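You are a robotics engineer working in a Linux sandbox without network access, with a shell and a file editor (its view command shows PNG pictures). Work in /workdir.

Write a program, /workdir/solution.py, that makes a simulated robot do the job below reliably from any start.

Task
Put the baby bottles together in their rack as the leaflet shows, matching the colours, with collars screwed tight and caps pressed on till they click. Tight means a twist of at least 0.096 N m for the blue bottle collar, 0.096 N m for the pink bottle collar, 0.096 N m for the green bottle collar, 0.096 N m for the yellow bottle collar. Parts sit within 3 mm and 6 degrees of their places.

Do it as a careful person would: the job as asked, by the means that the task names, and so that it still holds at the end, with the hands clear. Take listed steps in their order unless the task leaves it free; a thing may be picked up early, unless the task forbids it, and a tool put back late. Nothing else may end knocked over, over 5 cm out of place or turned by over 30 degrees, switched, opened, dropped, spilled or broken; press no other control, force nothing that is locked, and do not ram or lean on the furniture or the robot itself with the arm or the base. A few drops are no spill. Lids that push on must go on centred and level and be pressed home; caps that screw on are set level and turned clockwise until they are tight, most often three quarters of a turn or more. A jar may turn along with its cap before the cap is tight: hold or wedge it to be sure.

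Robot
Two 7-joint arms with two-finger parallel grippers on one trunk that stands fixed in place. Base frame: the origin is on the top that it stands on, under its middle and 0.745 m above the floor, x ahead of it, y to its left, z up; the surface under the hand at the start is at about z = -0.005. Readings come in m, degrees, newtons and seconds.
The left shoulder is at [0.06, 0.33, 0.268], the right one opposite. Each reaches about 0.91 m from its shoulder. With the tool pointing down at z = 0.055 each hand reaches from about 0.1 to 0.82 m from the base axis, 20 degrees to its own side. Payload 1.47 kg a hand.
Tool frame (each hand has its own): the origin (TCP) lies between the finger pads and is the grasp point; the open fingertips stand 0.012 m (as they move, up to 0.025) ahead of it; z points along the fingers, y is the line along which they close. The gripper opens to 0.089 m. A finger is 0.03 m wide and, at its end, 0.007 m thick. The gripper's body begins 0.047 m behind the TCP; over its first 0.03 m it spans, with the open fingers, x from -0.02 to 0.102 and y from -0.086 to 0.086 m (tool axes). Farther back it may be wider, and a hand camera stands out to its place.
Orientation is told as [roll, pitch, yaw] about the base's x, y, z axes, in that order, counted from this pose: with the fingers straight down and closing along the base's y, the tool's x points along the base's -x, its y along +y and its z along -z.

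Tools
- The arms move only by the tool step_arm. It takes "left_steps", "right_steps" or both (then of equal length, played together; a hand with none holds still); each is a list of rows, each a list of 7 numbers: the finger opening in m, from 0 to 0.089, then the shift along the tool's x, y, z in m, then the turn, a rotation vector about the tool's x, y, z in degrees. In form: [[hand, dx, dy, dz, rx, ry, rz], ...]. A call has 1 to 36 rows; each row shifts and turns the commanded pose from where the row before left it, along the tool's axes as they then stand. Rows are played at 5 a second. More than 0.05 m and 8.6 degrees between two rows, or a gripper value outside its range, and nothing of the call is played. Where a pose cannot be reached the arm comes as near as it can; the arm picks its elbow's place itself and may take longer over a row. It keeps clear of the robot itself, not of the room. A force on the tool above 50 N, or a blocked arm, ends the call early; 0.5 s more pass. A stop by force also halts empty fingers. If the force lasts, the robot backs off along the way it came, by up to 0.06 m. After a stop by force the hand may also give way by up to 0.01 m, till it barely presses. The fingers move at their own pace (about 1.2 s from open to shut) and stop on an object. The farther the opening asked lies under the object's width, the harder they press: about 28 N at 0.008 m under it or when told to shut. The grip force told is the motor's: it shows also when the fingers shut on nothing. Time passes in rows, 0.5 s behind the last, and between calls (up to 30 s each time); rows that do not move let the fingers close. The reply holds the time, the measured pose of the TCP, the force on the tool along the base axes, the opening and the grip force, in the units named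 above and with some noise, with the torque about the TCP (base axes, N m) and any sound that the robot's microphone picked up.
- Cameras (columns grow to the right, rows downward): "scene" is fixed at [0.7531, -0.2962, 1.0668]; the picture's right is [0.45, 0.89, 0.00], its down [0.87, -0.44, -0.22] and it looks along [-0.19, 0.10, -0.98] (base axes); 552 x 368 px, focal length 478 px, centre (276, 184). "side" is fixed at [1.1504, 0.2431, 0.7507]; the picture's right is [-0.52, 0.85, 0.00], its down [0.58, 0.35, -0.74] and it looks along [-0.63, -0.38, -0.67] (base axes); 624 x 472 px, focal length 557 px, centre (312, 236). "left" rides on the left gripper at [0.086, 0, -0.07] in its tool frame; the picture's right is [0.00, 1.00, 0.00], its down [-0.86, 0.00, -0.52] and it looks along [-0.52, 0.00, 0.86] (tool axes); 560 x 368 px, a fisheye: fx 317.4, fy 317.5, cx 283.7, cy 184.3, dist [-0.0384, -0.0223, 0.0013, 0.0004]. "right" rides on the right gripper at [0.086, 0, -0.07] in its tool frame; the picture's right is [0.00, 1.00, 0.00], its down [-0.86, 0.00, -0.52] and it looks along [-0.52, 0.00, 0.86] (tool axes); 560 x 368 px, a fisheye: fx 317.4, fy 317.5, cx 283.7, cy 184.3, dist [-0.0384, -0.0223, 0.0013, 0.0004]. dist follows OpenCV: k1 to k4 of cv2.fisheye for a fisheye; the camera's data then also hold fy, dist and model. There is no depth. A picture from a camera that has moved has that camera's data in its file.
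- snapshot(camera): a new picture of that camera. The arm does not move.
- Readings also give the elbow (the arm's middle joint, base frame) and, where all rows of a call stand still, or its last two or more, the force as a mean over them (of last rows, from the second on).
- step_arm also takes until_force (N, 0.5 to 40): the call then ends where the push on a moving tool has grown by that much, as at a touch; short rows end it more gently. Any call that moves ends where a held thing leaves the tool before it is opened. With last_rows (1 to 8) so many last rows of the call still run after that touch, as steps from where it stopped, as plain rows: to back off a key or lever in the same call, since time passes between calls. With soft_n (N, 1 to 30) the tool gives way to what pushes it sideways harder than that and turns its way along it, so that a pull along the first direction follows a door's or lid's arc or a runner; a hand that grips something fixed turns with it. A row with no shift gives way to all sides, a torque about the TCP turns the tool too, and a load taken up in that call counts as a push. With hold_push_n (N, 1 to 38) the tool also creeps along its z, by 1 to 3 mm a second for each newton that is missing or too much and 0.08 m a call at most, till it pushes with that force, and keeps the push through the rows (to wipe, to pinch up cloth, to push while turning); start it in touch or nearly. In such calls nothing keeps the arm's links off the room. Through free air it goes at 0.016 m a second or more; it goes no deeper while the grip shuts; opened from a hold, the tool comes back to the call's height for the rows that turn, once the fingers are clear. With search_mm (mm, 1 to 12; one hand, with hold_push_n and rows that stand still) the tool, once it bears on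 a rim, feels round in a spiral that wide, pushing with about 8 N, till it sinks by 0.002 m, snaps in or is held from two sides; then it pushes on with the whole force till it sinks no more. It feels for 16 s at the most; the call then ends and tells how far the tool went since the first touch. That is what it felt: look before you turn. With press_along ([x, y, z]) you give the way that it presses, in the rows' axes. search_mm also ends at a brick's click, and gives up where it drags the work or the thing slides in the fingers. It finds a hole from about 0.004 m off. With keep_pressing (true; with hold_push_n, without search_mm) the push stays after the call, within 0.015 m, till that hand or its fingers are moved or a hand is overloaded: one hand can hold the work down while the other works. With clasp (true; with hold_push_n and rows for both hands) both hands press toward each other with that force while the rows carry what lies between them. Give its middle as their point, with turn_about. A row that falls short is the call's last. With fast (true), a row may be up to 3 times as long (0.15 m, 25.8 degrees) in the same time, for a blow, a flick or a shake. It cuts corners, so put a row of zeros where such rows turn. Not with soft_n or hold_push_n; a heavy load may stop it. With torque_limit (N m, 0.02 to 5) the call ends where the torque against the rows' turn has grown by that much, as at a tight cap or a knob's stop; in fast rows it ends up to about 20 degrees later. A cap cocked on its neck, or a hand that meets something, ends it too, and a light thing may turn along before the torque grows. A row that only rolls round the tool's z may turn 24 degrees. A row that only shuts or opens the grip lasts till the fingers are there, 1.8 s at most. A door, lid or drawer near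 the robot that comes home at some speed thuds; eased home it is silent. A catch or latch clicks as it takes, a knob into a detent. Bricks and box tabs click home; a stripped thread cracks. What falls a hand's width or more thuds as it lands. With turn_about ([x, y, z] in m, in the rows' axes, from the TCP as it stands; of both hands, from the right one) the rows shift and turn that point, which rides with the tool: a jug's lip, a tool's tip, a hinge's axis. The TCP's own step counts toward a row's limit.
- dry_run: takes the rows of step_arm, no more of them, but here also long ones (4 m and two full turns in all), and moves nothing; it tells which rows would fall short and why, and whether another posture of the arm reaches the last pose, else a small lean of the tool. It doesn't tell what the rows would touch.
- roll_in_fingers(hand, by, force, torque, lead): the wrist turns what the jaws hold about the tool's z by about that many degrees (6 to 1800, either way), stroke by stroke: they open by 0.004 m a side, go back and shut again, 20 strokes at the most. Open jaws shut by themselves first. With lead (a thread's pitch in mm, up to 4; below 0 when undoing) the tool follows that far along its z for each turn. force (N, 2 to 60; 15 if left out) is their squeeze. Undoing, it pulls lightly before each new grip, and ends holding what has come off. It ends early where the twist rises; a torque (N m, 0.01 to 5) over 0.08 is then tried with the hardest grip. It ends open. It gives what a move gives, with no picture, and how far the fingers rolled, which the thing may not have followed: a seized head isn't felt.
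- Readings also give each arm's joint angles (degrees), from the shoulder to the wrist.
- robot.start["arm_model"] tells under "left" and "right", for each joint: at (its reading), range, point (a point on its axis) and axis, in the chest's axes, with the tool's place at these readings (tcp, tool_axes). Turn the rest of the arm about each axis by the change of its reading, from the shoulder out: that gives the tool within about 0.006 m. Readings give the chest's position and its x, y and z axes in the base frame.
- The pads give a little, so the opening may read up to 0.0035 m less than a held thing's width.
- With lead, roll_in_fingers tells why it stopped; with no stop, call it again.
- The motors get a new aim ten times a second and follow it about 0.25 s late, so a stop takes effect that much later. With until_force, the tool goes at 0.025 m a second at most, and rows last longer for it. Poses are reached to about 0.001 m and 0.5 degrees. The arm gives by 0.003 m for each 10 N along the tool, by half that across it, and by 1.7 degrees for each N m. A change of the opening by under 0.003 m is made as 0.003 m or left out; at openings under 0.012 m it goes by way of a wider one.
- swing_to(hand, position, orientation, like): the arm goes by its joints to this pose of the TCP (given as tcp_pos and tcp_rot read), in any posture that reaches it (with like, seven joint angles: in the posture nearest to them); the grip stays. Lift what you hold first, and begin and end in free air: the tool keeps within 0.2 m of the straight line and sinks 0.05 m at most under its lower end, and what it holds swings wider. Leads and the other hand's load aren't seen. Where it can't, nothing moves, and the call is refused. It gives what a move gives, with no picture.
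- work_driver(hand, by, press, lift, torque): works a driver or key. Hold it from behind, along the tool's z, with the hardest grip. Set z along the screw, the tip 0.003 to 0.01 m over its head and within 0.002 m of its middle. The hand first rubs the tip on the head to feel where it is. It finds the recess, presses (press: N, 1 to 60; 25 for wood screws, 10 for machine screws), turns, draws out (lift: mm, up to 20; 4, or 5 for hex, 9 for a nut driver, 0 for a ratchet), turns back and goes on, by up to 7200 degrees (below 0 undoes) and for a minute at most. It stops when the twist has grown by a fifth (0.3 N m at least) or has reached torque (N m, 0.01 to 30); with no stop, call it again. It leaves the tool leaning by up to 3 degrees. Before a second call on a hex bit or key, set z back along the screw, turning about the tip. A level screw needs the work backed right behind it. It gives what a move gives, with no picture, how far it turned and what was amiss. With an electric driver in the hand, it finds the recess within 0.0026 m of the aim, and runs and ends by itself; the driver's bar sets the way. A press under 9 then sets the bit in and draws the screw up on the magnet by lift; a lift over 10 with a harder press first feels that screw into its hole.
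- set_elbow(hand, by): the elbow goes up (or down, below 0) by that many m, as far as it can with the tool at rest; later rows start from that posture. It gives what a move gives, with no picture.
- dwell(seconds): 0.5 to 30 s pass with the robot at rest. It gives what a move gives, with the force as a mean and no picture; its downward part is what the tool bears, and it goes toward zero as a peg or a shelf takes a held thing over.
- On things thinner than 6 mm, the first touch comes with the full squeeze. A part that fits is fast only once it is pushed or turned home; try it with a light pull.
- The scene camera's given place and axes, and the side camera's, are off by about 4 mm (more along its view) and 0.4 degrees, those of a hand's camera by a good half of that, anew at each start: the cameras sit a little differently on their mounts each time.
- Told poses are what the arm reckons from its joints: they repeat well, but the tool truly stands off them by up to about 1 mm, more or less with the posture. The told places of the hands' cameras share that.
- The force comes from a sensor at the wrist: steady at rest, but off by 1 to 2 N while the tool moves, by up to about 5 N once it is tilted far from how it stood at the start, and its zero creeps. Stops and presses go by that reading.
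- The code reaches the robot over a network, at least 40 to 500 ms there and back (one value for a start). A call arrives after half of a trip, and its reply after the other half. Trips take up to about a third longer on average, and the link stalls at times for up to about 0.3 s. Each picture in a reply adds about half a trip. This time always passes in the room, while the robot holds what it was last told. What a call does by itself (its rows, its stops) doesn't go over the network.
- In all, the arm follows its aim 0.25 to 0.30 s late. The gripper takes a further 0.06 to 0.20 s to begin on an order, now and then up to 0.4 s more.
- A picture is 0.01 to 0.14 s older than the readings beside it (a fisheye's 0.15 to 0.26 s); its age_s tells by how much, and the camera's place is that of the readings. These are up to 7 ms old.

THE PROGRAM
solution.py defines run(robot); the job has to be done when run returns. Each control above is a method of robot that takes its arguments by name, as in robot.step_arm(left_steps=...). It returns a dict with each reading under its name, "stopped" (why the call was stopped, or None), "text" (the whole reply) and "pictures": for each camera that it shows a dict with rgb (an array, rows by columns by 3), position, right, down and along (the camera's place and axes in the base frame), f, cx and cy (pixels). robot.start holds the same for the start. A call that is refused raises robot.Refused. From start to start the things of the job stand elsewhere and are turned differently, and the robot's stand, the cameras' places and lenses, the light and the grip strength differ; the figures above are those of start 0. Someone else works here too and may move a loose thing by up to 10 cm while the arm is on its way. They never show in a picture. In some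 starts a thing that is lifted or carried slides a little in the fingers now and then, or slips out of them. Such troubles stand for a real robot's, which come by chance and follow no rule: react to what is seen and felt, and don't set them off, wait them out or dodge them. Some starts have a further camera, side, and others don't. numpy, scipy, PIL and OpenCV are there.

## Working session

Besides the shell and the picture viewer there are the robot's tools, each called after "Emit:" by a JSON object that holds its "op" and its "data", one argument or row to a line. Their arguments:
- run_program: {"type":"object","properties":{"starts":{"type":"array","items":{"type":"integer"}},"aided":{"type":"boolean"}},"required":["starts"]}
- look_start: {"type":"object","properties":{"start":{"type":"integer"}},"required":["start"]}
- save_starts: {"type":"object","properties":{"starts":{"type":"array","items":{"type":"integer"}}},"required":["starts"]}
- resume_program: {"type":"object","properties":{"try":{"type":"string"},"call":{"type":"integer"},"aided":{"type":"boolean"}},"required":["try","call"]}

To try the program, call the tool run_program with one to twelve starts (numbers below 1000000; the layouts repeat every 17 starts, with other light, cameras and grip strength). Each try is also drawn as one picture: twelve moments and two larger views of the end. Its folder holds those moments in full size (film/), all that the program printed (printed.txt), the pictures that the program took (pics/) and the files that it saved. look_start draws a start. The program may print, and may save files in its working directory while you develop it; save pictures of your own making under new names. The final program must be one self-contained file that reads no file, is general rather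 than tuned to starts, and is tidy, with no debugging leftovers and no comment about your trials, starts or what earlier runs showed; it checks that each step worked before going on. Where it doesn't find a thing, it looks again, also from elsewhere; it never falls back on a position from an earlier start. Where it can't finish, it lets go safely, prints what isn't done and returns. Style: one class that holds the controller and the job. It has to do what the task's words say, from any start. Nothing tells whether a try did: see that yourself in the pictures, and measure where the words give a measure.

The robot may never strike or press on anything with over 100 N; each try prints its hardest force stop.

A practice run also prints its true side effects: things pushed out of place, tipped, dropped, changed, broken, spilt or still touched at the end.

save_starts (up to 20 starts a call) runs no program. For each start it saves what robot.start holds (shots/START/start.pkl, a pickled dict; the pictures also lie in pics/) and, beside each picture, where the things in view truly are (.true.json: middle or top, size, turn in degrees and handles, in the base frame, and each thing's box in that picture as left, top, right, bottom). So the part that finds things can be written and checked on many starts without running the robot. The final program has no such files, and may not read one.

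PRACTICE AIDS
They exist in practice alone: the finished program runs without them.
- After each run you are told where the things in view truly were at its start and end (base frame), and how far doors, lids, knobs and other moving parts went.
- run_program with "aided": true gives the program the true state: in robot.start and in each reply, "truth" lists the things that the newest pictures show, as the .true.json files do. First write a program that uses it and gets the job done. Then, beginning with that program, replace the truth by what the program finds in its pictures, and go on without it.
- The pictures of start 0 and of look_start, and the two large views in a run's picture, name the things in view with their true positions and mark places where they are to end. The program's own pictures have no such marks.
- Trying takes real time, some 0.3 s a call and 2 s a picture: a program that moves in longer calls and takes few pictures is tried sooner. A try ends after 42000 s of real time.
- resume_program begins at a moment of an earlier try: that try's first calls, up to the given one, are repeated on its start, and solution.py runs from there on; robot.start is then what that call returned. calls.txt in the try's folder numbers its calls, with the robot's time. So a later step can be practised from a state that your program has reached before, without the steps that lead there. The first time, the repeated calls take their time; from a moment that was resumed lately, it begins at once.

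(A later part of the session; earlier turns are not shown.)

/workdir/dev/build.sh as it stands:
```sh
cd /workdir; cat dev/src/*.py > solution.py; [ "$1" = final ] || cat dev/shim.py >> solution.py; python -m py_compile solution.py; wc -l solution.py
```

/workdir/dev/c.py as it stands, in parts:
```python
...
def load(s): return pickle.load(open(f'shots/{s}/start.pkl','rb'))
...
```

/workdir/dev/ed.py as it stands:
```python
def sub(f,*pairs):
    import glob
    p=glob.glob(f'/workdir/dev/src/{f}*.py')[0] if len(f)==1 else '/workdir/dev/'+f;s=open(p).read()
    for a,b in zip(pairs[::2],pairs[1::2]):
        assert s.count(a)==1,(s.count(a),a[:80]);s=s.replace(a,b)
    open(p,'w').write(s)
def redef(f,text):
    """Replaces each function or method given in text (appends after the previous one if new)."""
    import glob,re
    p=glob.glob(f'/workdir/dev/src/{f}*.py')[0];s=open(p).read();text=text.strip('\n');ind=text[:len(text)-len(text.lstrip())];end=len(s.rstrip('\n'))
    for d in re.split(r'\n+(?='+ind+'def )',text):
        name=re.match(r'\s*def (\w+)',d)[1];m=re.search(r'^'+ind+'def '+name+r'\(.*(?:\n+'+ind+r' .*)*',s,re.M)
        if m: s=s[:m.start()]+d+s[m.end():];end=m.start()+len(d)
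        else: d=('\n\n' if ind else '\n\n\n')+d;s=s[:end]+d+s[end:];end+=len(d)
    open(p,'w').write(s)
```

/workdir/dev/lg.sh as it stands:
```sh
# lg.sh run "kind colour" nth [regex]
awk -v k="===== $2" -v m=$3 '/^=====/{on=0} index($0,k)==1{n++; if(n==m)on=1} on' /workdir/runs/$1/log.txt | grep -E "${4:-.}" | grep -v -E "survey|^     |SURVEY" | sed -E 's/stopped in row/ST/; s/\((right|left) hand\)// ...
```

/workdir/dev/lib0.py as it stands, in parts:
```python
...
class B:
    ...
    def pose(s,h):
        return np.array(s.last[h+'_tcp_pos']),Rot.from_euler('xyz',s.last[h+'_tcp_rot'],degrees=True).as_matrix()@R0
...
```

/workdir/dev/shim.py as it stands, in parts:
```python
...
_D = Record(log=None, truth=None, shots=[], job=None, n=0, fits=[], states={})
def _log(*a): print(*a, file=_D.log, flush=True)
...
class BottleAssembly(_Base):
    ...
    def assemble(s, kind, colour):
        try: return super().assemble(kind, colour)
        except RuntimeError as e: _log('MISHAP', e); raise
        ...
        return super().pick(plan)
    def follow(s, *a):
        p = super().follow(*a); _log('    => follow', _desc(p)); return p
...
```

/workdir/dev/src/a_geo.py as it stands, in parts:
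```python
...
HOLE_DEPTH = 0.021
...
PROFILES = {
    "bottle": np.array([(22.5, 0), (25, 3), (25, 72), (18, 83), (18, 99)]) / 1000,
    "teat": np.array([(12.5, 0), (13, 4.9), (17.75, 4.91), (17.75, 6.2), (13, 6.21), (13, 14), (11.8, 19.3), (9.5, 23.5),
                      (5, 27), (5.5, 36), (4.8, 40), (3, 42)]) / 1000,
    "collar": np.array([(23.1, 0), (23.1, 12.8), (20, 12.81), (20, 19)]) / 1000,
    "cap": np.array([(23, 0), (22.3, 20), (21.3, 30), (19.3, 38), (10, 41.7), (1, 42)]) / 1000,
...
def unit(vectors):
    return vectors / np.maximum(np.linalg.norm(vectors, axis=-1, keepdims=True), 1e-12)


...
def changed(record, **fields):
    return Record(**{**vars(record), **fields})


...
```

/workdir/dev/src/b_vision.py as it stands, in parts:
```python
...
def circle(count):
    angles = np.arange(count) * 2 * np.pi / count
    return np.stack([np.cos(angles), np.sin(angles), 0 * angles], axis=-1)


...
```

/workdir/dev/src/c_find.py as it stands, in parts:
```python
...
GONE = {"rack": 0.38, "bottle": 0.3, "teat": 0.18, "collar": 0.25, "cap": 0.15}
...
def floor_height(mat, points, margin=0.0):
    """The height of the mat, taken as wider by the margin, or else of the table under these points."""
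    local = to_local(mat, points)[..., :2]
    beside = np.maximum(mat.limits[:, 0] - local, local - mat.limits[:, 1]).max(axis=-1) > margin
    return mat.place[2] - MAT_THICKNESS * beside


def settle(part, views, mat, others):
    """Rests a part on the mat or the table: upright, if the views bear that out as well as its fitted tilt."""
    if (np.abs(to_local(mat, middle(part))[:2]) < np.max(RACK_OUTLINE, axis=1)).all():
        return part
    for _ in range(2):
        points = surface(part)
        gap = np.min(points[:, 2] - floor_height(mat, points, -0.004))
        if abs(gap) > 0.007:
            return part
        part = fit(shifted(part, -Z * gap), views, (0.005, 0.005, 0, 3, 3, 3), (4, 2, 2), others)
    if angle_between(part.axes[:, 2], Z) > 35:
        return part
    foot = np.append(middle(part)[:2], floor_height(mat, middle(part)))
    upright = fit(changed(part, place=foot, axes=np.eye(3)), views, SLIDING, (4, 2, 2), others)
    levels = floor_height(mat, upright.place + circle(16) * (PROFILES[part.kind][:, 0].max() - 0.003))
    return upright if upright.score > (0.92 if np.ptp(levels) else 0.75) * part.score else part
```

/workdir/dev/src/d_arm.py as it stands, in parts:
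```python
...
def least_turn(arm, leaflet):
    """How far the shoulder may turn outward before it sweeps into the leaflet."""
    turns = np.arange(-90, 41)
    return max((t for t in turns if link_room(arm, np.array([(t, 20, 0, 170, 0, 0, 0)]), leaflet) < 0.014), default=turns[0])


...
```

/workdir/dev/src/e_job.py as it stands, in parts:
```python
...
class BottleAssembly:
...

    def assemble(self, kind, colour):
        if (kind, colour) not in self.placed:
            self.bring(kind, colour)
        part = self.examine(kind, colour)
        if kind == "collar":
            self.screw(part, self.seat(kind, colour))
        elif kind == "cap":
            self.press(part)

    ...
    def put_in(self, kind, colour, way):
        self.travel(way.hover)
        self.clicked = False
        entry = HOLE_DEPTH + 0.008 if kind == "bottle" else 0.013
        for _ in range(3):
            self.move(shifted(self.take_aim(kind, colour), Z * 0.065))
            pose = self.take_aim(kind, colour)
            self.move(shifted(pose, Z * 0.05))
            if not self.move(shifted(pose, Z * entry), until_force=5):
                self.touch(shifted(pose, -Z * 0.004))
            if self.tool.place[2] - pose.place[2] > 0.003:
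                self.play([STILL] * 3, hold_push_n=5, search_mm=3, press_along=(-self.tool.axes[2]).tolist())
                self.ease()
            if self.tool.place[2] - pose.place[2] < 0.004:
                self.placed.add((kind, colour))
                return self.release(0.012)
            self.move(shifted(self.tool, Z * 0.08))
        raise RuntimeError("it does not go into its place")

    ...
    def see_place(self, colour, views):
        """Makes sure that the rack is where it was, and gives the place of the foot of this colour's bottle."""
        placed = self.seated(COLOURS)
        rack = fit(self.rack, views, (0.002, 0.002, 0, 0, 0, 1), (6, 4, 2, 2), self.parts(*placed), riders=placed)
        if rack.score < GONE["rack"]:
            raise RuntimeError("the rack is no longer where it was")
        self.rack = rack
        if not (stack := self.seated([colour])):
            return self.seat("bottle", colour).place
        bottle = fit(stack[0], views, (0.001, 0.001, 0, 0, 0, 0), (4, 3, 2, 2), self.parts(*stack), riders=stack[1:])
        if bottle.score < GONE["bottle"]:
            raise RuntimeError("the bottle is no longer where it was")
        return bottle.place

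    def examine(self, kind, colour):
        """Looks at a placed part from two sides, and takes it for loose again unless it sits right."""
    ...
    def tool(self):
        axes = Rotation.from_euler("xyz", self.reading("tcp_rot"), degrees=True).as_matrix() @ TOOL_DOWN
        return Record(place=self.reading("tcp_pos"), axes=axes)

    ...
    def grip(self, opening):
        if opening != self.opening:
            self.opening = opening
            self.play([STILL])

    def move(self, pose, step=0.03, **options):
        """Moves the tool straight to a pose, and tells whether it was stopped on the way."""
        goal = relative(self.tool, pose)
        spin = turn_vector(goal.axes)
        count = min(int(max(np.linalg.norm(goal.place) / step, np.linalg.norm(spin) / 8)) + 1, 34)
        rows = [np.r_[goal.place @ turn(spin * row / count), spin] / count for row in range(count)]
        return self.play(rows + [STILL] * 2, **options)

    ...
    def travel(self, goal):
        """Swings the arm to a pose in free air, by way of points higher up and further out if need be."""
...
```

```bash
cd /workdir && export OMP_NUM_THREADS=1 OPENBLAS_NUM_THREADS=1 && sed -i 's/(t, 20, 0, 170, 0, 0, 0)/(t, 20, 0, 0, 0, 0, 0)/' dev/src/d_arm.py && timeout 570 python dev/t_plan.py;  grep -E "=====|MISHAP" runs/019_start6/log.txt | grep -B1 -A1 MISHAP | tail -6; for n in 1 2 3; do W=170 sh dev/lg.sh 019_start6 "teat yellow" $n "PLAN|follow|MISH" | head -14; done
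```

```text
0 least [-90, -90] | ycol L23 r18 [16s]
1 least [-90, 2] | btea L8 r8 [18s]
2 least [-90, -90] | pcol L0 r6 [19s]
3 least [16, -90] | ycol L15 r7 | gcap L22 r18 [22s]
4 least [-90, -90] | pbot L105 r18 aside t90 r18 | pbot L30 r10 | ybot L52 r17 aside t90 r18 | ybot L30 r18 | btea L0 r16 aside t0 r18 [30s]
5 least [-90, -90] | btea L7 r18 aside t0 r18 [15s]
6 least [-38, -90] | bbot L75 r18 aside t90 r18 | bbot L30 r9 | ybot L75 r18 aside t90 r9 | ybot L30 r11 | ytea L0 r18 aside t0 r18 [31s]
7 least [-90, 16] | pbot L82 r18 aside t90 r12 | pbot L52 r14 aside t0 r14 | btea L0 r8 | ptea L30 r18 [33s]
8 least [-90, -90] | btea L0 r18 aside t0 r18 [15s]
9 least [-90, -90] | btea L0 r18 aside t0 r18 [15s]
10 least [-90, -90] | ycol L22 r10 [15s]
11 least [-23, 2] [18s]
12 least [-90, -90] | bcap L22 r18 [15s]
13 least [-90, -90] | ptea L38 r18 aside t0 r18 [16s]
14 least [-90, -90] | gbot L82 r15 aside t90 r18 | gbot L30 r18 | ptea L0 r7 [23s]
15 least [-90, 5] | btea L0 r5 | ytea L0 r18 aside t0 r18 | pcol L22 r12 | bcap L8 r8 [16s]
16 least [5, -90] | gtea L30 r18 aside t0 r18 [17s]
--
===== teat yellow call 780
MISHAP it is no longer where it was
===== teat yellow call 811
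MISHAP it is no longer where it was
===== teat yellow call 843
PLAN left teat tan [.641 .4292 .0122] tilt 0.0 score .59 ERR [-0. 0.2 -3.8] truetilt 30 yaw -44.0 lean 0 cost 6 room .0180 direct True
 fit follow teat tan [.6408 .4186 .0122] tilt 0.0 score .60 ERR [ -0.2 -10.4 -3.8] truetilt 30 yaw -44.0
MISHAP it is no longer where it was
PLAN left teat tan [.6411 .4292 .0122] tilt 0.0 score .59 ERR [ 0.1 0.2 -3.8] truetilt 30 yaw -44.0 lean 0 cost 10 room .0180 direct True
 fit follow teat tan [.641 .4186 .0122] tilt 0.0 score .65 ERR [ -0. -10.4 -3.8] truetilt 30 yaw -44.0
MISHAP it is no longer where it was
PLAN left teat tan [.6411 .4291 .0155] tilt 36.8 score .63 ERR [ 0.1 0.1 -0.5] truetilt 30 yaw -44.0 lean 0 cost 67 room .0180 direct False
 fit follow teat tan [.6408 .4302 .0155] tilt 36.8 score .70 ERR [-0.2 1.2 -0.5] truetilt 30 yaw -44.0
 fit follow teat tan [.641 .428 .0174] tilt 26.9 score .67 ERR [-0. -1. 1.4] truetilt 30 yaw -44.0
 fit follow teat tan [.6409 .4288 .0156] tilt 32.5 score .76 ERR [-0.1 -0.2 -0.4] truetilt 30 yaw -44.0
 => follow teat tan [.6409 .4288 .0156] tilt 32.5 score .76 ERR [-0.1 -0.2 -0.4] truetilt 30 yaw -44.0
 fit follow teat tan [.6411 .4281 .0156] tilt 32.5 score .63 ERR [ 0.1 -0.9 -0.4] truetilt 30 yaw -44.0
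 fit follow teat tan [.6409 .4285 .0164] tilt 30.0 score .67 ERR [-0.1 -0.5 0.4] truetilt 30 yaw -44.0
 fit follow teat tan [.6409 .4283 .0156] tilt 32.2 score .71 ERR [-0.1 -0.7 -0.4] truetilt 30 yaw -44.0
 => follow teat tan [.6409 .4283 .0156] tilt 32.2 score .71 ERR [-0.1 -0.7 -0.4] truetilt 30 yaw -44.0
 fit follow teat tan [.6412 .4272 .0156] tilt 32.2 score .49 ERR [ 0.2 -1.8 -0.4] truetilt 30 yaw -44.0
 fit follow teat tan [.6412 .4285 .0163] tilt 30.1 score .63 ERR [ 0.2 -0.5 0.3] truetilt 30 yaw -44.0
 fit follow teat tan [.6411 .4284 .0156] tilt 32.9 score .64 ERR [ 0.1 -0.6 -0.4] truetilt 30 yaw -44.0
 => follow teat tan [.6411 .4284 .0156] tilt 32.9 score .64 ERR [ 0.1 -0.6 -0.4] truetilt 30 yaw -44.0
PLAN left teat tan [.5326 .2842 .0212] tilt 0.0 score .82 ERR [0.6 0.2 0.2] truetilt 0 yaw -136.0 lean 0 cost 4 room .0180 direct True
```

```bash
cd /workdir && export OMP_NUM_THREADS=1 OPENBLAS_NUM_THREADS=1 && cat dev/t_surv.py; python - <<'E'
exec(open('dev/ed.py').read())
sub('c','''    levels = floor_height(mat, upright.place + circle(16) * (PROFILES[part.kind][:, 0].max() - 0.003))
    return upright if upright.score > (0.92 if np.ptp(levels) else 0.75) * part.score else part''',
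'''    levels = floor_height(mat, part.place + circle(16) * (PROFILES[part.kind][:, 0].max() + 0.004))
    leans_off_mat = unit((levels.mean() - levels) @ circle(16)) @ part.axes[:, 2] > 0.13
    return upright if upright.score > (0.97 if leans_off_mat else 0.75) * part.score else part''')
E
timeout 580 python dev/t_surv.py 100 016_start{0,1,2,3,4} 019_start{6,7,11,13,14,15,16}
```

```text
exec(open('dev/ld.py').read())
from multiprocessing import Pool
import time
cv2.setNumThreads(1)
def one(a):
    run,i=a;shots,nx=surveys_of(run)[i];f=calibrated(run);V=[f(s) for s in shots];j=job_at(nx);j.held=None;j.loose=[];T=all_truth(shots);t0=time.time();ok=j.find_parts(V);o=[];R=[]
    for p in j.loose:
        t,e,a=compare(p,T);R.append((p.kind,np.linalg.norm(e),abs(a),p.score))
        if np.linalg.norm(e)>3 or abs(a)>5 or p.score<.6: o.append(f'{p.colour} {p.kind} tilt {t and t["tilt"]} e {np.round(e).astype(int).tolist()} {a:.0f} s {p.score:.2f}')
    return f'{run} {nx.n} {"" if ok else "MISSING"} {time.time()-t0:.0f}s '+' | '.join(o) if o or not ok else '',R
if __name__=='__main__':
    A=[]
    for o,R in Pool(2).imap(one,[(r,i) for r in sys.argv[2:] for i in range(len(surveys_of(r)))[::int(sys.argv[1])]]):
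        A+=R
        if o: print(o,flush=True)
    for k in PROFILES:
        a=np.array([r[1:] for r in A if r[0]==k]);print(k,len(a),'mean err,tilt,score',a.mean(0).round(2))
016_start3 56  20s tan teat tilt 0 e [0, -2, 0] 0 s 0.60
bottle 48 mean err,tilt,score [0.62 0.11 0.8 ]
teat 48 mean err,tilt,score [0.89 0.24 0.81]
collar 48 mean err,tilt,score [0.74 0.25 0.89]
cap 48 mean err,tilt,score [0.86 0.34 0.89]
```

```bash
cd /workdir && export OMP_NUM_THREADS=1 OPENBLAS_NUM_THREADS=1 && python - <<'E'
exec(open('dev/ed.py').read())
sub('e','''        self.travel(way.hover)
        self.clicked = False
        entry = HOLE_DEPTH + 0.008 if kind == "bottle" else 0.013
''','''        self.travel(way.hover)
        entry, leeway = (HOLE_DEPTH + 0.008, 0.014) if kind == "bottle" else (0.013, 0.004)
''','''            if self.tool.place[2] - pose.place[2] < 0.004:''','''            if self.tool.place[2] - pose.place[2] < leeway:''',
'''    def assemble(self, kind, colour):
''','''    def assemble(self, kind, colour):
        self.clicked = False
''',
'''        if bottle.score < GONE["bottle"]:
''','''        if bottle.score < GONE["bottle"]:
            if ("collar", colour) not in self.done:
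                self.placed -= {(kind, colour) for kind in PROFILES}
                self.done &= self.placed
''')
sub('shim.py','''    def follow(s, *a):''','''    def put_in(s, kind, colour, way):
        import os, json
        P = json.load(open('/workdir/dev/drop.txt')) if os.path.exists('/workdir/dev/drop.txt') else {}
        if not hasattr(_D, 'rng'): _D.rng = np.random.default_rng(int(abs(s.rack.place[1]) * 1e7))
        if not s.mishaps[kind, colour] and _D.rng.random() < P.get(kind, 0):
            f = _D.rng.uniform(0, 1); _log('FORCED DROP', round(f, 2))
            s.move(changed(s.tool, place=s.tool.place + f * (way.hover.place - s.tool.place)))
            o = s.opening; s.grip(s.held.grip.width + 0.004); s.grip(o)
        return super().put_in(kind, colour, way)
    def follow(s, *a):''')
E
echo '{"bottle":0.15,"teat":0.4,"collar":0.4,"cap":0.4}' > dev/drop.txt; sh dev/build.sh
```

```text
1433 solution.py
```

Emit:
{"op": "run_program", "data": {
  "starts": [5,8,9,10,12,14,24,32],
  "aided": true
}}

```text
start 5: the program ran to its end; ended at 6662 s after 3230 calls; force stops 0; side effects: by collar0 on the floor; by hood0 on the floor; picture: runs/021_start5/film.png
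truly, at the start (base frame, m): blue baby bottle middle [0.445, -0.277, 0.057], turned -65.0 degrees; bottle teat middle [0.331, -0.306, 0.023], turned -82.0 degrees; pink baby bottle middle [0.527, 0.282, 0.057], turned 61.0 degrees; bottle teat middle [0.586, -0.102, 0.029], turned 126.0 degrees; green baby bottle middle [0.742, 0.11, 0.048], turned 179.0 degrees; bottle teat middle [0.645, -0.036, 0.029], turned 128.0 degrees; yellow baby bottle middle [0.426, -0.404, 0.057], turned -40.0 degrees; bottle teat middle [0.673, 0.091, 0.029], turned -13.0 degrees; blue bottle collar middle [0.591, 0.044, 0.017], turned -108.0 degrees; blue bottle cap middle [0.631, -0.376, 0.026], turned 84.0 degrees; pink bottle collar middle [0.515, -0.314, 0.017], turned 178.0 degrees; pink bottle cap middle [0.431, 0.22, 0.026], turned 180.0 degrees; green bottle collar middle [0.607, -0.237, 0.017], turned 111.0 degrees; green bottle cap middle [0.539, -0.453, 0.027], turned -85.0 degrees; yellow bottle collar middle [0.577, 0.167, 0.017], turned -67.0 degrees; yellow bottle cap middle [0.759, 0.18, 0.02], turned -10.0 degrees
truly, at the end (base frame, m): blue baby bottle middle [0.465, -0.183, 0.062], turned 70.0 degrees; bottle teat middle [0.466, -0.183, 0.129], turned -41.0 degrees; pink baby bottle middle [0.479, -0.107, 0.062], turned -122.0 degrees; bottle teat middle [0.507, 0.046, 0.129], turned -175.0 degrees; green baby bottle middle [0.493, -0.029, 0.062], turned 88.0 degrees; bottle teat middle [0.48, -0.106, 0.129], turned -14.0 degrees; yellow baby bottle middle [0.507, 0.047, 0.062], turned 21.0 degrees; bottle teat middle [0.493, -0.029, 0.129], turned -103.0 degrees; blue bottle collar middle [0.261, 1.681, -0.732], turned -85.0 degrees; blue bottle cap middle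 [0.319, -0.507, -0.719], turned -83.0 degrees; pink bottle collar middle [0.479, -0.107, 0.11], turned 56.0 degrees; pink bottle cap middle [0.479, -0.107, 0.135], turned -81.0 degrees; green bottle collar middle [0.493, -0.029, 0.11], turned 161.0 degrees; green bottle cap middle [0.493, -0.029, 0.135], turned -140.0 degrees; yellow bottle collar middle [0.507, 0.047, 0.11], turned 121.0 degrees; yellow bottle cap middle [0.507, 0.047, 0.135], turned 162.0 degrees
!! 127.4 grip ['heard: thud']
bottle for the blue place: it slipped out of the fingers.
teat for the pink place: it slipped out of the fingers.
!! 978.1 grip ['heard: thud']
teat for the green place: it slipped out of the fingers.
!! 1241.4 grip ['heard: thud']
!! 1242.9 grip ['heard: thud']
collar for the blue place: it slipped out of the fingers.
collar for the pink place: it slipped out of the fingers.
!! 1705.4 grip ['heard: thud']
collar for the yellow place: it slipped out of the fingers.
collar for the blue place: it slipped out of the fingers.
collar for the blue place: it does not go into its place.
collar for the blue place: found no grip that fits its place.
collar for the blue place: it slipped out of the fingers.
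collar for the blue place: found no grip that fits its place.
!! 5878.2 grip ['heard: thud']
!! 5879.7 grip ['heard: thud, thud']
cap for the green place: it slipped out of the fingers.
!! 6038.5 grip ['heard: thud']
cap for the yellow place: it slipped out of the fingers.
Not done: collar for the blue place, cap for the blue place.
[7388s real, cpu 1319]

start 8: the program ran to its end; ended at 5690 s after 3135 calls; force stops 0; side effects: by hood2 on the floor; picture: runs/021_start8/film.png
truly, at the start (base frame, m): blue baby bottle middle [0.432, -0.148, 0.055], turned -124.0 degrees; bottle teat middle [0.407, -0.327, 0.021], turned -41.0 degrees; pink baby bottle middle [0.491, 0.264, 0.055], turned -87.0 degrees; bottle teat middle [0.581, -0.227, 0.027], turned -128.0 degrees; green baby bottle middle [0.475, 0.194, 0.055], turned -162.0 degrees; bottle teat middle [0.677, -0.065, 0.027], turned 135.0 degrees; yellow baby bottle middle [0.479, -0.361, 0.055], turned -170.0 degrees; bottle teat middle [0.74, 0.303, 0.018], turned -172.0 degrees; blue bottle collar middle [0.67, 0.076, 0.015], turned 23.0 degrees; blue bottle cap middle [0.605, -0.379, 0.027], turned -58.0 degrees; pink bottle collar middle [0.737, -0.36, 0.006], turned -84.0 degrees; pink bottle cap middle [0.767, 0.222, 0.018], turned -112.0 degrees; green bottle collar middle [0.623, -0.159, 0.015], turned 23.0 degrees; green bottle cap middle [0.737, -0.241, 0.018], turned 80.0 degrees; yellow bottle collar middle [0.77, -0.01, 0.006], turned 136.0 degrees; yellow bottle cap middle [0.592, 0.266, 0.027], turned 100.0 degrees
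truly, at the end (base frame, m): blue baby bottle middle [0.52, -0.143, 0.06], turned 157.0 degrees; bottle teat middle [0.521, -0.144, 0.127], turned -95.0 degrees; pink baby bottle middle [0.519, -0.065, 0.06], turned 60.0 degrees; bottle teat middle [0.519, -0.065, 0.127], turned -119.0 degrees; green baby bottle middle [0.522, 0.012, 0.06], turned -145.0 degrees; bottle teat middle [0.521, 0.013, 0.127], turned -31.0 degrees; yellow baby bottle middle [0.522, 0.089, 0.06], turned -43.0 degrees; bottle teat middle [0.522, 0.088, 0.127], turned 47.0 degrees; blue bottle collar middle [0.52, -0.143, 0.108], turned 168.0 degrees; blue bottle cap middle [0.52, -0.143, 0.133], turned 35.0 degrees; pink bottle collar middle [0.519, -0.065, 0.108], turned -110.0 degrees; pink bottle cap middle [0.519, -0.065, 0.133], turned 168.0 degrees; green bottle collar middle [0.522, 0.012, 0.108], turned 17.0 degrees; green bottle cap middle [1.292, -0.291, -0.721], turned -128.0 degrees; yellow bottle collar middle [0.522, 0.089, 0.108], turned 130.0 degrees; yellow bottle cap middle [0.552, 0.239, 0.027], turned -30.0 degrees
!! 250.4 grip ['heard: thud']
bottle for the green place: it slipped out of the fingers.
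bottle for the green place: it is no longer where it was.
!! 1206.4 grip ['heard: thud']
teat for the green place: it slipped out of the fingers.
!! 1283.2 grip ['heard: thud']
teat for the yellow place: it slipped out of the fingers.
!! 1605.4 grip ['heard: thud']
collar for the pink place: it slipped out of the fingers.
!! 2266.9 grip ['heard: thud, thud, thud']
cap for the green place: it slipped out of the fingers.
!! 2401.8 grip ['heard: thud']
cap for the yellow place: it slipped out of the fingers.
cap for the green place: it is not to be seen.
cap for the yellow place: found no grip that fits its place.
cap for the green place: it is not to be seen.
cap for the yellow place: found no grip that fits its place.
cap for the green place: it is not to be seen.
cap for the yellow place: it is no longer where it was.
cap for the green place: it is not to be seen.
cap for the yellow place: it does not go into its place.
cap for the green place: it is not to be seen.
cap for the yellow place: found no grip that fits its place.
Not done: cap for the green place, cap for the yellow place.
[6445s real, cpu 960]

start 9: the program ran to its end; ended at 3320 s after 1510 calls; force stops 0; side effects: none; picture: runs/021_start9/film.png
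truly, at the start (base frame, m): blue baby bottle middle [0.469, -0.064, 0.058], turned 157.0 degrees; bottle teat middle [0.577, -0.461, 0.023], turned -101.0 degrees; pink baby bottle middle [0.523, 0.261, 0.058], turned -60.0 degrees; bottle teat middle [0.638, 0.117, 0.03], turned 2.0 degrees; green baby bottle middle [0.798, 0.14, 0.049], turned -5.0 degrees; bottle teat middle [0.695, -0.031, 0.03], turned 10.0 degrees; yellow baby bottle middle [0.679, -0.436, 0.058], turned -16.0 degrees; bottle teat middle [0.665, 0.29, 0.021], turned -74.0 degrees; blue bottle collar middle [0.697, 0.035, 0.018], turned 83.0 degrees; blue bottle cap middle [0.393, -0.397, 0.025], turned 162.0 degrees; pink bottle collar middle [0.771, -0.177, 0.009], turned -20.0 degrees; pink bottle cap middle [0.48, 0.058, 0.03], turned 121.0 degrees; green bottle collar middle [0.663, -0.223, 0.018], turned 83.0 degrees; green bottle cap middle [0.729, -0.26, 0.026], turned 165.0 degrees; yellow bottle collar middle [0.808, 0.215, 0.009], turned 27.0 degrees; yellow bottle cap middle [0.548, 0.173, 0.03], turned -145.0 degrees
truly, at the end (base frame, m): blue baby bottle middle [0.536, -0.192, 0.063], turned -166.0 degrees; bottle teat middle [0.535, -0.192, 0.13], turned 60.0 degrees; pink baby bottle middle [0.546, -0.114, 0.063], turned -153.0 degrees; bottle teat middle [0.545, -0.114, 0.13], turned -68.0 degrees; green baby bottle middle [0.556, -0.037, 0.063], turned -145.0 degrees; bottle teat middle [0.578, -0.078, 0.056], turned 131.0 degrees; yellow baby bottle middle [0.564, 0.04, 0.063], turned 74.0 degrees; bottle teat middle [0.556, -0.037, 0.13], turned -127.0 degrees; blue bottle collar middle [0.536, -0.192, 0.112], turned 151.0 degrees; blue bottle cap middle [0.536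, -0.192, 0.136], turned 162.0 degrees; pink bottle collar middle [0.546, -0.114, 0.112], turned 17.0 degrees; pink bottle cap middle [0.546, -0.114, 0.136], turned 160.0 degrees; green bottle collar middle [0.556, -0.037, 0.112], turned 102.0 degrees; green bottle cap middle [0.556, -0.037, 0.136], turned 95.0 degrees; yellow bottle collar middle [0.808, 0.215, 0.009], turned 27.0 degrees; yellow bottle cap middle [0.548, 0.173, 0.03], turned -145.0 degrees
!! 241.3 grip ['heard: thud']
bottle for the blue place: it slipped out of the fingers.
teat for the pink place: it slipped out of the fingers.
teat for the green place: it slipped out of the fingers.
teat for the yellow place: there is no room to set it down.
Freeing the hand: there is no room to set it down.
Freeing the hand: there is no room to set it down.
Freeing the hand: there is no room to set it down.
teat for the yellow place: there is no room to grip it.
teat for the yellow place: there is no room to grip it.
teat for the yellow place: there is no room to grip it.
teat for the yellow place: there is no room to grip it.
teat for the yellow place: there is no room to grip it.
!! 2010.4 grip ['heard: thud']
collar for the blue place: it slipped out of the fingers.
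cap for the blue place: it slipped out of the fingers.
cap for the pink place: it slipped out of the fingers.
!! 2722.9 grip ['heard: thud']
cap for the green place: it slipped out of the fingers.
Not done: teat for the yellow place, collar for the yellow place, cap for the yellow place.
[3895s real, cpu 713]

start 10: the program ran to its end; ended at 3210 s after 1661 calls; force stops 0; side effects: by teat0 on the floor; by hood1 on the floor; picture: runs/021_start10/film.png
truly, at the start (base frame, m): blue baby bottle middle [0.265, -0.34, 0.04], turned -104.0 degrees; bottle teat middle [0.634, -0.49, 0.012], turned -2.0 degrees; pink baby bottle middle [0.498, 0.279, 0.049], turned -133.0 degrees; bottle teat middle [0.608, -0.15, 0.021], turned -170.0 degrees; green baby bottle middle [0.457, 0.175, 0.049], turned -106.0 degrees; bottle teat middle [0.605, -0.08, 0.021], turned 9.0 degrees; yellow baby bottle middle [0.693, -0.301, 0.04], turned -175.0 degrees; bottle teat middle [0.416, -0.05, 0.021], turned -162.0 degrees; blue bottle collar middle [0.626, 0.002, 0.009], turned 16.0 degrees; blue bottle cap middle [0.349, -0.437, 0.016], turned 101.0 degrees; pink bottle collar middle [0.68, -0.166, 0.007], turned -155.0 degrees; pink bottle cap middle [0.589, 0.265, 0.021], turned 126.0 degrees; green bottle collar middle [0.592, -0.27, 0.009], turned 19.0 degrees; green bottle cap middle [0.518, -0.462, 0.018], turned 117.0 degrees; yellow bottle collar middle [0.724, 0.095, 0.007], turned -107.0 degrees; yellow bottle cap middle [0.718, 0.171, 0.021], turned 156.0 degrees
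truly, at the end (base frame, m): blue baby bottle middle [0.48, -0.195, 0.054], turned -22.0 degrees; bottle teat middle [0.74, 0.431, -0.738], turned -172.0 degrees; pink baby bottle middle [0.492, -0.118, 0.054], turned 71.0 degrees; bottle teat middle [0.505, -0.041, 0.121], turned 156.0 degrees; green baby bottle middle [0.505, -0.041, 0.054], turned 155.0 degrees; bottle teat middle [0.492, -0.119, 0.121], turned 38.0 degrees; yellow baby bottle middle [0.516, 0.036, 0.054], turned -105.0 degrees; bottle teat middle [0.479, -0.195, 0.121], turned 130.0 degrees; blue bottle collar middle [0.48, -0.195, 0.103], turned 107.0 degrees; blue bottle cap middle [0.48, -0.195, 0.127], turned -59.0 degrees; pink bottle collar middle [0.492, -0.118, 0.103], turned -127.0 degrees; pink bottle cap middle [0.982, 0.36, -0.727], turned -176.0 degrees; green bottle collar middle [0.505, -0.041, 0.103], turned 61.0 degrees; green bottle cap middle [0.505, -0.041, 0.127], turned -64.0 degrees; yellow bottle collar middle [0.724, 0.095, 0.007], turned -107.0 degrees; yellow bottle cap middle [0.718, 0.171, 0.021], turned 156.0 degrees
!! 344.8 grip ['heard: thud']
!! 346.1 grip ['heard: thud, thud, thud, thud']
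teat for the blue place: it slipped out of the fingers.
!! 347.4 free_hand.grip ['heard: thud']
!! 497.1 grip ['heard: thud']
teat for the pink place: it slipped out of the fingers.
!! 870.3 grip ['heard: thud']
teat for the yellow place: it slipped out of the fingers.
teat for the yellow place: it is not to be seen.
teat for the yellow place: it is not to be seen.
teat for the yellow place: it is not to be seen.
teat for the yellow place: it is not to be seen.
teat for the yellow place: it is not to be seen.
!! 1751.7 grip ['heard: thud']
collar for the blue place: it slipped out of the fingers.
!! 2341.0 grip ['heard: thud, thud']
cap for the pink place: it slipped out of the fingers.
cap for the pink place: it is not to be seen.
cap for the pink place: it is not to be seen.
cap for the pink place: it is not to be seen.
cap for the pink place: it is not to be seen.
cap for the pink place: it is not to be seen.
Not done: teat for the yellow place, collar for the yellow place, cap for the pink place, cap for the yellow place.
[3795s real, cpu 826]

start 12: the program ran to its end; ended at 2264 s after 1262 calls; force stops 0; side effects: none; picture: runs/021_start12/film.png
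truly, at the start (base frame, m): blue baby bottle middle [0.698, -0.213, 0.051], turned -164.0 degrees; bottle teat middle [0.774, -0.174, 0.013], turned -62.0 degrees; pink baby bottle middle [0.476, 0.348, 0.051], turned -177.0 degrees; bottle teat middle [0.65, 0.052, 0.022], turned 98.0 degrees; green baby bottle middle [0.552, 0.337, 0.051], turned -173.0 degrees; bottle teat middle [0.602, 0.101, 0.022], turned -103.0 degrees; yellow baby bottle middle [0.603, -0.16, 0.051], turned 98.0 degrees; bottle teat middle [0.432, 0.023, 0.022], turned 158.0 degrees; blue bottle collar middle [0.623, 0.22, 0.011], turned 98.0 degrees; blue bottle cap middle [0.73, -0.012, 0.018], turned -121.0 degrees; pink bottle collar middle [0.464, -0.154, 0.011], turned -40.0 degrees; pink bottle cap middle [0.663, 0.461, 0.018], turned 128.0 degrees; green bottle collar middle [0.617, -0.027, 0.011], turned -173.0 degrees; green bottle cap middle [0.45, -0.239, 0.02], turned 172.0 degrees; yellow bottle collar middle [0.369, 0.338, 0.008], turned 114.0 degrees; yellow bottle cap middle [0.713, 0.137, 0.018], turned -80.0 degrees
truly, at the end (base frame, m): blue baby bottle middle [0.527, -0.044, 0.056], turned 35.0 degrees; bottle teat middle [0.543, 0.342, 0.012], turned 83.0 degrees; pink baby bottle middle [0.536, 0.018, 0.051], turned -135.0 degrees; bottle teat middle [0.526, -0.044, 0.122], turned -105.0 degrees; green baby bottle middle [0.73, 0.031, 0.021], turned 121.0 degrees; bottle teat middle [0.495, 0.187, 0.122], turned 19.0 degrees; yellow baby bottle middle [0.495, 0.188, 0.056], turned -140.0 degrees; bottle teat middle [0.455, 0.389, 0.012], turned -16.0 degrees; blue bottle collar middle [0.527, -0.044, 0.104], turned -107.0 degrees; blue bottle cap middle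 [0.735, -0.017, 0.018], turned -126.0 degrees; pink bottle collar middle [0.464, -0.154, 0.011], turned -40.0 degrees; pink bottle cap middle [0.663, 0.462, 0.018], turned 128.0 degrees; green bottle collar middle [0.564, -0.238, 0.011], turned -147.0 degrees; green bottle cap middle [0.45, -0.239, 0.02], turned 172.0 degrees; yellow bottle collar middle [0.495, 0.188, 0.104], turned -164.0 degrees; yellow bottle cap middle [0.495, 0.188, 0.129], turned -169.0 degrees
bottle for the blue place: it slipped out of the fingers.
bottle for the pink place: it is no longer where it was.
!! 732.5 grip ['heard: thud']
teat for the blue place: it slipped out of the fingers.
!! 895.4 grip ['heard: thud']
teat for the pink place: it slipped out of the fingers.
teat for the green place: it slipped out of the fingers.
teat for the yellow place: it slipped out of the fingers.
teat for the pink place: the bottle is no longer where it was.
teat for the green place: the bottle is no longer where it was.
cap for the blue place: there is no room to grip it.
cap for the blue place: there is no room to grip it.
cap for the blue place: there is no room to grip it.
cap for the blue place: there is no room to grip it.
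cap for the blue place: there is no room to grip it.
cap for the blue place: there is no room to grip it.
Not done: bottle for the pink place, bottle for the green place, teat for the pink place, teat for the green place, collar for the pink place, collar for the green place, cap for the blue place, cap for the pink place, cap for the green place.
[2628s real, cpu 359]

start 14: the program ran to its end; ended at 3846 s after 2290 calls; force stops 0; side effects: by hood0 on the floor; picture: runs/021_start14/film.png
truly, at the start (base frame, m): blue baby bottle middle [0.568, -0.309, 0.055], turned -158.0 degrees; bottle teat middle [0.682, -0.309, 0.026], turned 120.0 degrees; pink baby bottle middle [0.457, 0.241, 0.055], turned 171.0 degrees; bottle teat middle [0.575, -0.022, 0.026], turned -93.0 degrees; green baby bottle middle [0.331, 0.287, 0.021], turned -97.0 degrees; bottle teat middle [0.655, 0.002, 0.026], turned 108.0 degrees; yellow baby bottle middle [0.37, -0.285, 0.046], turned 9.0 degrees; bottle teat middle [0.424, -0.037, 0.026], turned 158.0 degrees; blue bottle collar middle [0.633, 0.163, 0.015], turned -113.0 degrees; blue bottle cap middle [0.718, -0.218, 0.017], turned -125.0 degrees; pink bottle collar middle [0.705, -0.092, 0.01], turned -1.0 degrees; pink bottle cap middle [0.56, 0.28, 0.026], turned -162.0 degrees; green bottle collar middle [0.52, -0.205, 0.015], turned 46.0 degrees; green bottle cap middle [0.477, -0.327, 0.026], turned 135.0 degrees; yellow bottle collar middle [0.732, 0.01, 0.006], turned 138.0 degrees; yellow bottle cap middle [0.687, 0.303, 0.026], turned -143.0 degrees
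truly, at the end (base frame, m): blue baby bottle middle [0.498, -0.116, 0.06], turned 128.0 degrees; bottle teat middle [0.498, -0.116, 0.126], turned 56.0 degrees; pink baby bottle middle [0.499, -0.039, 0.06], turned -37.0 degrees; bottle teat middle [0.499, 0.04, 0.126], turned -156.0 degrees; green baby bottle middle [0.499, 0.041, 0.06], turned -76.0 degrees; bottle teat middle [0.57, -0.017, 0.016], turned 171.0 degrees; yellow baby bottle middle [0.496, 0.117, 0.06], turned 73.0 degrees; bottle teat middle [0.499, -0.038, 0.126], turned -20.0 degrees; blue bottle collar middle [0.498, -0.116, 0.108], turned 29.0 degrees; blue bottle cap middle [2.019, -0.153, -0.723], turned -72.0 degrees; pink bottle collar middle [0.499, -0.039, 0.108], turned -37.0 degrees; pink bottle cap middle [0.499, -0.039, 0.133], turned -155.0 degrees; green bottle collar middle [0.499, 0.041, 0.108], turned 113.0 degrees; green bottle cap middle [0.499, 0.041, 0.133], turned 132.0 degrees; yellow bottle collar middle [0.734, 0.009, 0.006], turned 138.0 degrees; yellow bottle cap middle [0.687, 0.303, 0.026], turned -143.0 degrees
!! 303.7 grip ['heard: thud']
bottle for the green place: it slipped out of the fingers.
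bottle for the yellow place: the bottle is no longer where it was.
teat for the green place: it slipped out of the fingers.
!! 1456.8 grip ['heard: thud']
teat for the yellow place: it slipped out of the fingers.
teat for the yellow place: there is no room to grip it.
teat for the yellow place: there is no room to grip it.
teat for the yellow place: there is no room to grip it.
teat for the yellow place: there is no room to grip it.
teat for the yellow place: there is no room to grip it.
!! 2431.6 grip ['heard: thud']
!! 2432.9 grip ['heard: thud, thud']
cap for the blue place: it slipped out of the fingers.
cap for the pink place: it slipped out of the fingers.
cap for the green place: it slipped out of the fingers.
cap for the blue place: it is not to be seen.
cap for the pink place: it turned in the fingers.
cap for the blue place: it is not to be seen.
cap for the blue place: it is not to be seen.
cap for the blue place: it is not to be seen.
cap for the blue place: it is not to be seen.
Not done: teat for the yellow place, collar for the yellow place, cap for the blue place, cap for the yellow place.
[4411s real, cpu 636]

start 24: the program ran to its end; ended at 3060 s after 1676 calls; force stops 0; side effects: none; picture: runs/021_start24/film.png
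truly, at the start (base frame, m): blue baby bottle middle [0.397, -0.157, 0.051], turned -73.0 degrees; bottle teat middle [0.708, -0.184, 0.013], turned -58.0 degrees; pink baby bottle middle [0.402, 0.19, 0.017], turned 78.0 degrees; bottle teat middle [0.619, -0.185, 0.022], turned 75.0 degrees; green baby bottle middle [0.601, 0.109, 0.051], turned 174.0 degrees; bottle teat middle [0.574, -0.126, 0.022], turned 78.0 degrees; yellow baby bottle middle [0.434, -0.42, 0.051], turned -22.0 degrees; bottle teat middle [0.78, 0.127, 0.013], turned 137.0 degrees; blue bottle collar middle [0.608, -0.04, 0.011], turned -101.0 degrees; blue bottle cap middle [0.343, -0.356, 0.022], turned 88.0 degrees; pink bottle collar middle [0.444, -0.336, 0.011], turned -30.0 degrees; pink bottle cap middle [0.677, 0.192, 0.022], turned -125.0 degrees; green bottle collar middle [0.55, -0.259, 0.011], turned -146.0 degrees; green bottle cap middle [0.507, -0.486, 0.022], turned -18.0 degrees; yellow bottle collar middle [0.568, 0.206, 0.011], turned 131.0 degrees; yellow bottle cap middle [0.748, -0.037, 0.013], turned -137.0 degrees
truly, at the end (base frame, m): blue baby bottle middle [0.468, -0.223, 0.056], turned -66.0 degrees; bottle teat middle [0.488, -0.15, 0.122], turned 101.0 degrees; pink baby bottle middle [0.489, -0.149, 0.056], turned 50.0 degrees; bottle teat middle [0.468, -0.224, 0.122], turned 93.0 degrees; green baby bottle middle [0.508, -0.072, 0.056], turned -119.0 degrees; bottle teat middle [0.508, -0.072, 0.122], turned -56.0 degrees; yellow baby bottle middle [0.528, 0.002, 0.056], turned 57.0 degrees; bottle teat middle [0.529, 0.002, 0.122], turned -54.0 degrees; blue bottle collar middle [0.468, -0.223, 0.104], turned -83.0 degrees; blue bottle cap middle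 [0.468, -0.223, 0.129], turned 168.0 degrees; pink bottle collar middle [0.489, -0.149, 0.104], turned -122.0 degrees; pink bottle cap middle [0.489, -0.149, 0.129], turned 155.0 degrees; green bottle collar middle [0.508, -0.072, 0.104], turned 65.0 degrees; green bottle cap middle [0.508, -0.072, 0.129], turned -79.0 degrees; yellow bottle collar middle [0.544, 0.202, 0.011], turned 91.0 degrees; yellow bottle cap middle [0.529, 0.002, 0.124], turned 176.0 degrees
!! 719.7 grip ['heard: thud']
teat for the yellow place: it slipped out of the fingers.
!! 1451.5 grip ['heard: thud']
collar for the yellow place: it slipped out of the fingers.
collar for the yellow place: it is no longer where it was.
collar for the yellow place: it is no longer where it was.
collar for the yellow place: it is no longer where it was.
collar for the yellow place: it does not sit right.
collar for the yellow place: it does not go into its place.
!! 2849.0 grip ['heard: thud']
cap for the green place: it slipped out of the fingers.
Not done: collar for the yellow place, cap for the yellow place.
[3638s real, cpu 288]

start 32: the program ran to its end; ended at 2180 s after 1313 calls; force stops 0; side effects: none; picture: runs/021_start32/film.png
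truly, at the start (base frame, m): blue baby bottle middle [0.365, -0.196, 0.055], turned 65.0 degrees; bottle teat middle [0.64, -0.408, 0.018], turned -97.0 degrees; pink baby bottle middle [0.338, 0.211, 0.046], turned 119.0 degrees; bottle teat middle [0.562, 0.028, 0.027], turned -26.0 degrees; green baby bottle middle [0.652, 0.122, 0.055], turned 158.0 degrees; bottle teat middle [0.621, -0.007, 0.027], turned 148.0 degrees; yellow baby bottle middle [0.394, -0.37, 0.055], turned -2.0 degrees; bottle teat middle [0.651, 0.31, 0.021], turned 118.0 degrees; blue bottle collar middle [0.576, 0.097, 0.015], turned 96.0 degrees; blue bottle cap middle [0.681, -0.215, 0.018], turned 7.0 degrees; pink bottle collar middle [0.655, -0.136, 0.014], turned 167.0 degrees; pink bottle cap middle [0.484, 0.304, 0.027], turned 90.0 degrees; green bottle collar middle [0.563, -0.209, 0.015], turned 92.0 degrees; green bottle cap middle [0.523, -0.427, 0.025], turned -21.0 degrees; yellow bottle collar middle [0.735, 0.198, 0.006], turned -39.0 degrees; yellow bottle cap middle [0.531, 0.215, 0.027], turned 134.0 degrees
truly, at the end (base frame, m): blue baby bottle middle [0.46, -0.163, 0.06], turned -20.0 degrees; bottle teat middle [0.46, -0.164, 0.127], turned -160.0 degrees; pink baby bottle middle [0.469, -0.088, 0.06], turned 99.0 degrees; bottle teat middle [0.486, 0.067, 0.127], turned -103.0 degrees; green baby bottle middle [0.476, -0.009, 0.06], turned -72.0 degrees; bottle teat middle [0.476, -0.009, 0.127], turned -67.0 degrees; yellow baby bottle middle [0.486, 0.068, 0.06], turned 10.0 degrees; bottle teat middle [0.468, -0.087, 0.127], turned 173.0 degrees; blue bottle collar middle [0.46, -0.163, 0.109], turned 10.0 degrees; blue bottle cap middle [0.46,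 -0.163, 0.133], turned 75.0 degrees; pink bottle collar middle [0.469, -0.088, 0.109], turned -135.0 degrees; pink bottle cap middle [0.469, -0.088, 0.133], turned 126.0 degrees; green bottle collar middle [0.476, -0.009, 0.109], turned 17.0 degrees; green bottle cap middle [0.476, -0.009, 0.133], turned 90.0 degrees; yellow bottle collar middle [0.486, 0.068, 0.109], turned 97.0 degrees; yellow bottle cap middle [0.486, 0.068, 0.133], turned 35.0 degrees
bottle for the yellow place: it is no longer where it was.
!! 520.3 pick.move ['heard: thud']
teat for the pink place: it slipped out of the fingers.
!! 634.7 grip ['heard: thud']
teat for the yellow place: it slipped out of the fingers.
!! 707.4 pick.move ['heard: thud']
teat for the pink place: it slipped out of the fingers.
cap for the blue place: it slipped out of the fingers.
!! 1572.9 grip ['heard: thud']
cap for the pink place: it slipped out of the fingers.
cap for the green place: it slipped out of the fingers.
All four bottles are put together.
[2678s real, cpu 232]
```

```bash
cd /workdir && for n in 1 2 3; do W=200 sh dev/lg.sh 021_start32 "teat pink" $n | grep -v "fit " | grep -v "=> follow" | grep -v examine | tail -n +5 | head -7; done; grep -E "=====|MISHAP" runs/016_start2/log.txt | grep -B1 MISHAP; grep -B4 "MISHAP it slipped" runs/016_start2/log.txt | sed -E 's/ q \[[^]]*\]//; s/, / /g; s/0\.([0-9]{2})/.\1/g' | cut -c1-200
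```

```text
300 pick.approach.move r [.6216 -.0066 .1005] [0.0 0.0 -151.2] F [-0.1 0.3 0.0] Tz -.01 w .048 0.1 
303 pick.approach.move r [.6214 -.0074 .0407] [0.1 0.0 -151.7] F [0.0 0.0 -0.3] Tz -.01 w .048 0.1 
306 pick.grip r [.6215 -.0074 .041] [0.0 0.0 -151.7] F [0.0 0.0 0.0] Tz 0.0 w .0187 14.0 
307 pick.move r [.6211 -.0079 .0604] [0.0 0.0 -151.7] F [0.1 -0.2 -0.1] Tz -.02 w .0187 13.9 
308 pick.move r [.6213 -.0069 .2169] [0.1 0.3 -151.7] F [0.0 -0.1 -0.4] Tz -.01 w .0151 0.1 ST 8 : the held thing left the tool
MISHAP it slipped out of the fingers
309 free_hand.grip r [.6213 -.007 .2168] [0.1 0.3 -151.7] F [0.1 0.2 -0.2] Tz -.01 w .0271 0.1 
414 pick.approach.move r [.5717 .0292 .1003] [-17.4 -37.1 140.8] F [0.3 -1.4 1.6] Tz -.03 w .0576 0.0 
417 pick.approach.move r [.5692 .0532 .0443] [-17.4 -37.1 140.8] F [0.5 -1.4 1.3] Tz -.02 w .0576 0.0 
420 pick.grip r [.5693 .0529 .0452] [-17.2 -36.6 140.7] F [0.7 -1.2 1.7] Tz .02 w .0281 7.6 
421 pick.move r [.5699 .0445 .0631] [-17.2 -36.6 140.7] F [0.4 -1.5 1.1] Tz -.03 w .0281 7.7 
422 pick.move r [.5769 -.0224 .22] [-17.2 -36.6 140.6] F [0.6 -1.4 1.0] Tz 0.0 w .0257 0.1 ST 7 : the held thing left the tool
MISHAP it slipped out of the fingers
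423 free_hand.grip r [.577 -.0221 .2204] [-17.3 -36.6 140.7] F [0.4 -1.1 1.5] Tz -.01 w .0377 0.0 
533 pick.approach.move l [.6537 .3306 .0918] [0.0 28.9 82.9] F [0.1 -0.2 0.0] Tz -.01 w .048 0.1 
536 pick.approach.move l [.651 .3169 .0329] [0.1 29.0 83.3] F [0.2 0.1 0.0] Tz 0.0 w .048 0.1 
539 pick.grip l [.6512 .317 .0332] [0.0 28.9 83.3] F [0.6 -0.1 0.3] Tz -.02 w .0187 15.6 
540 pick.move l [.6526 .3215 .0524] [0.1 28.9 83.3] F [0.1 -0.2 -0.4] Tz -.01 w .0187 15.0 
541 pick.move l [.6571 .3626 .2178] [0.0 28.9 83.3] F [0.3 -0.1 -0.1] Tz -.02 w .0187 15.7 
544 put_aside.travel.swing l [.5843 -.0622 .2153] [0.0 3.4 149.9] F [0.2 0.3 0.0] Tz -.01 w .0187 15.7 
545 put_aside.move l [.5842 -.0617 .0615] [-0.1 3.5 150.3] F [0.5 -0.1 -0.2] Tz .01 w .0187 15.3 
===== collar blue call 309
MISHAP it is no longer where it was
--
===== cap green call 704
MISHAP it does not sit right
```

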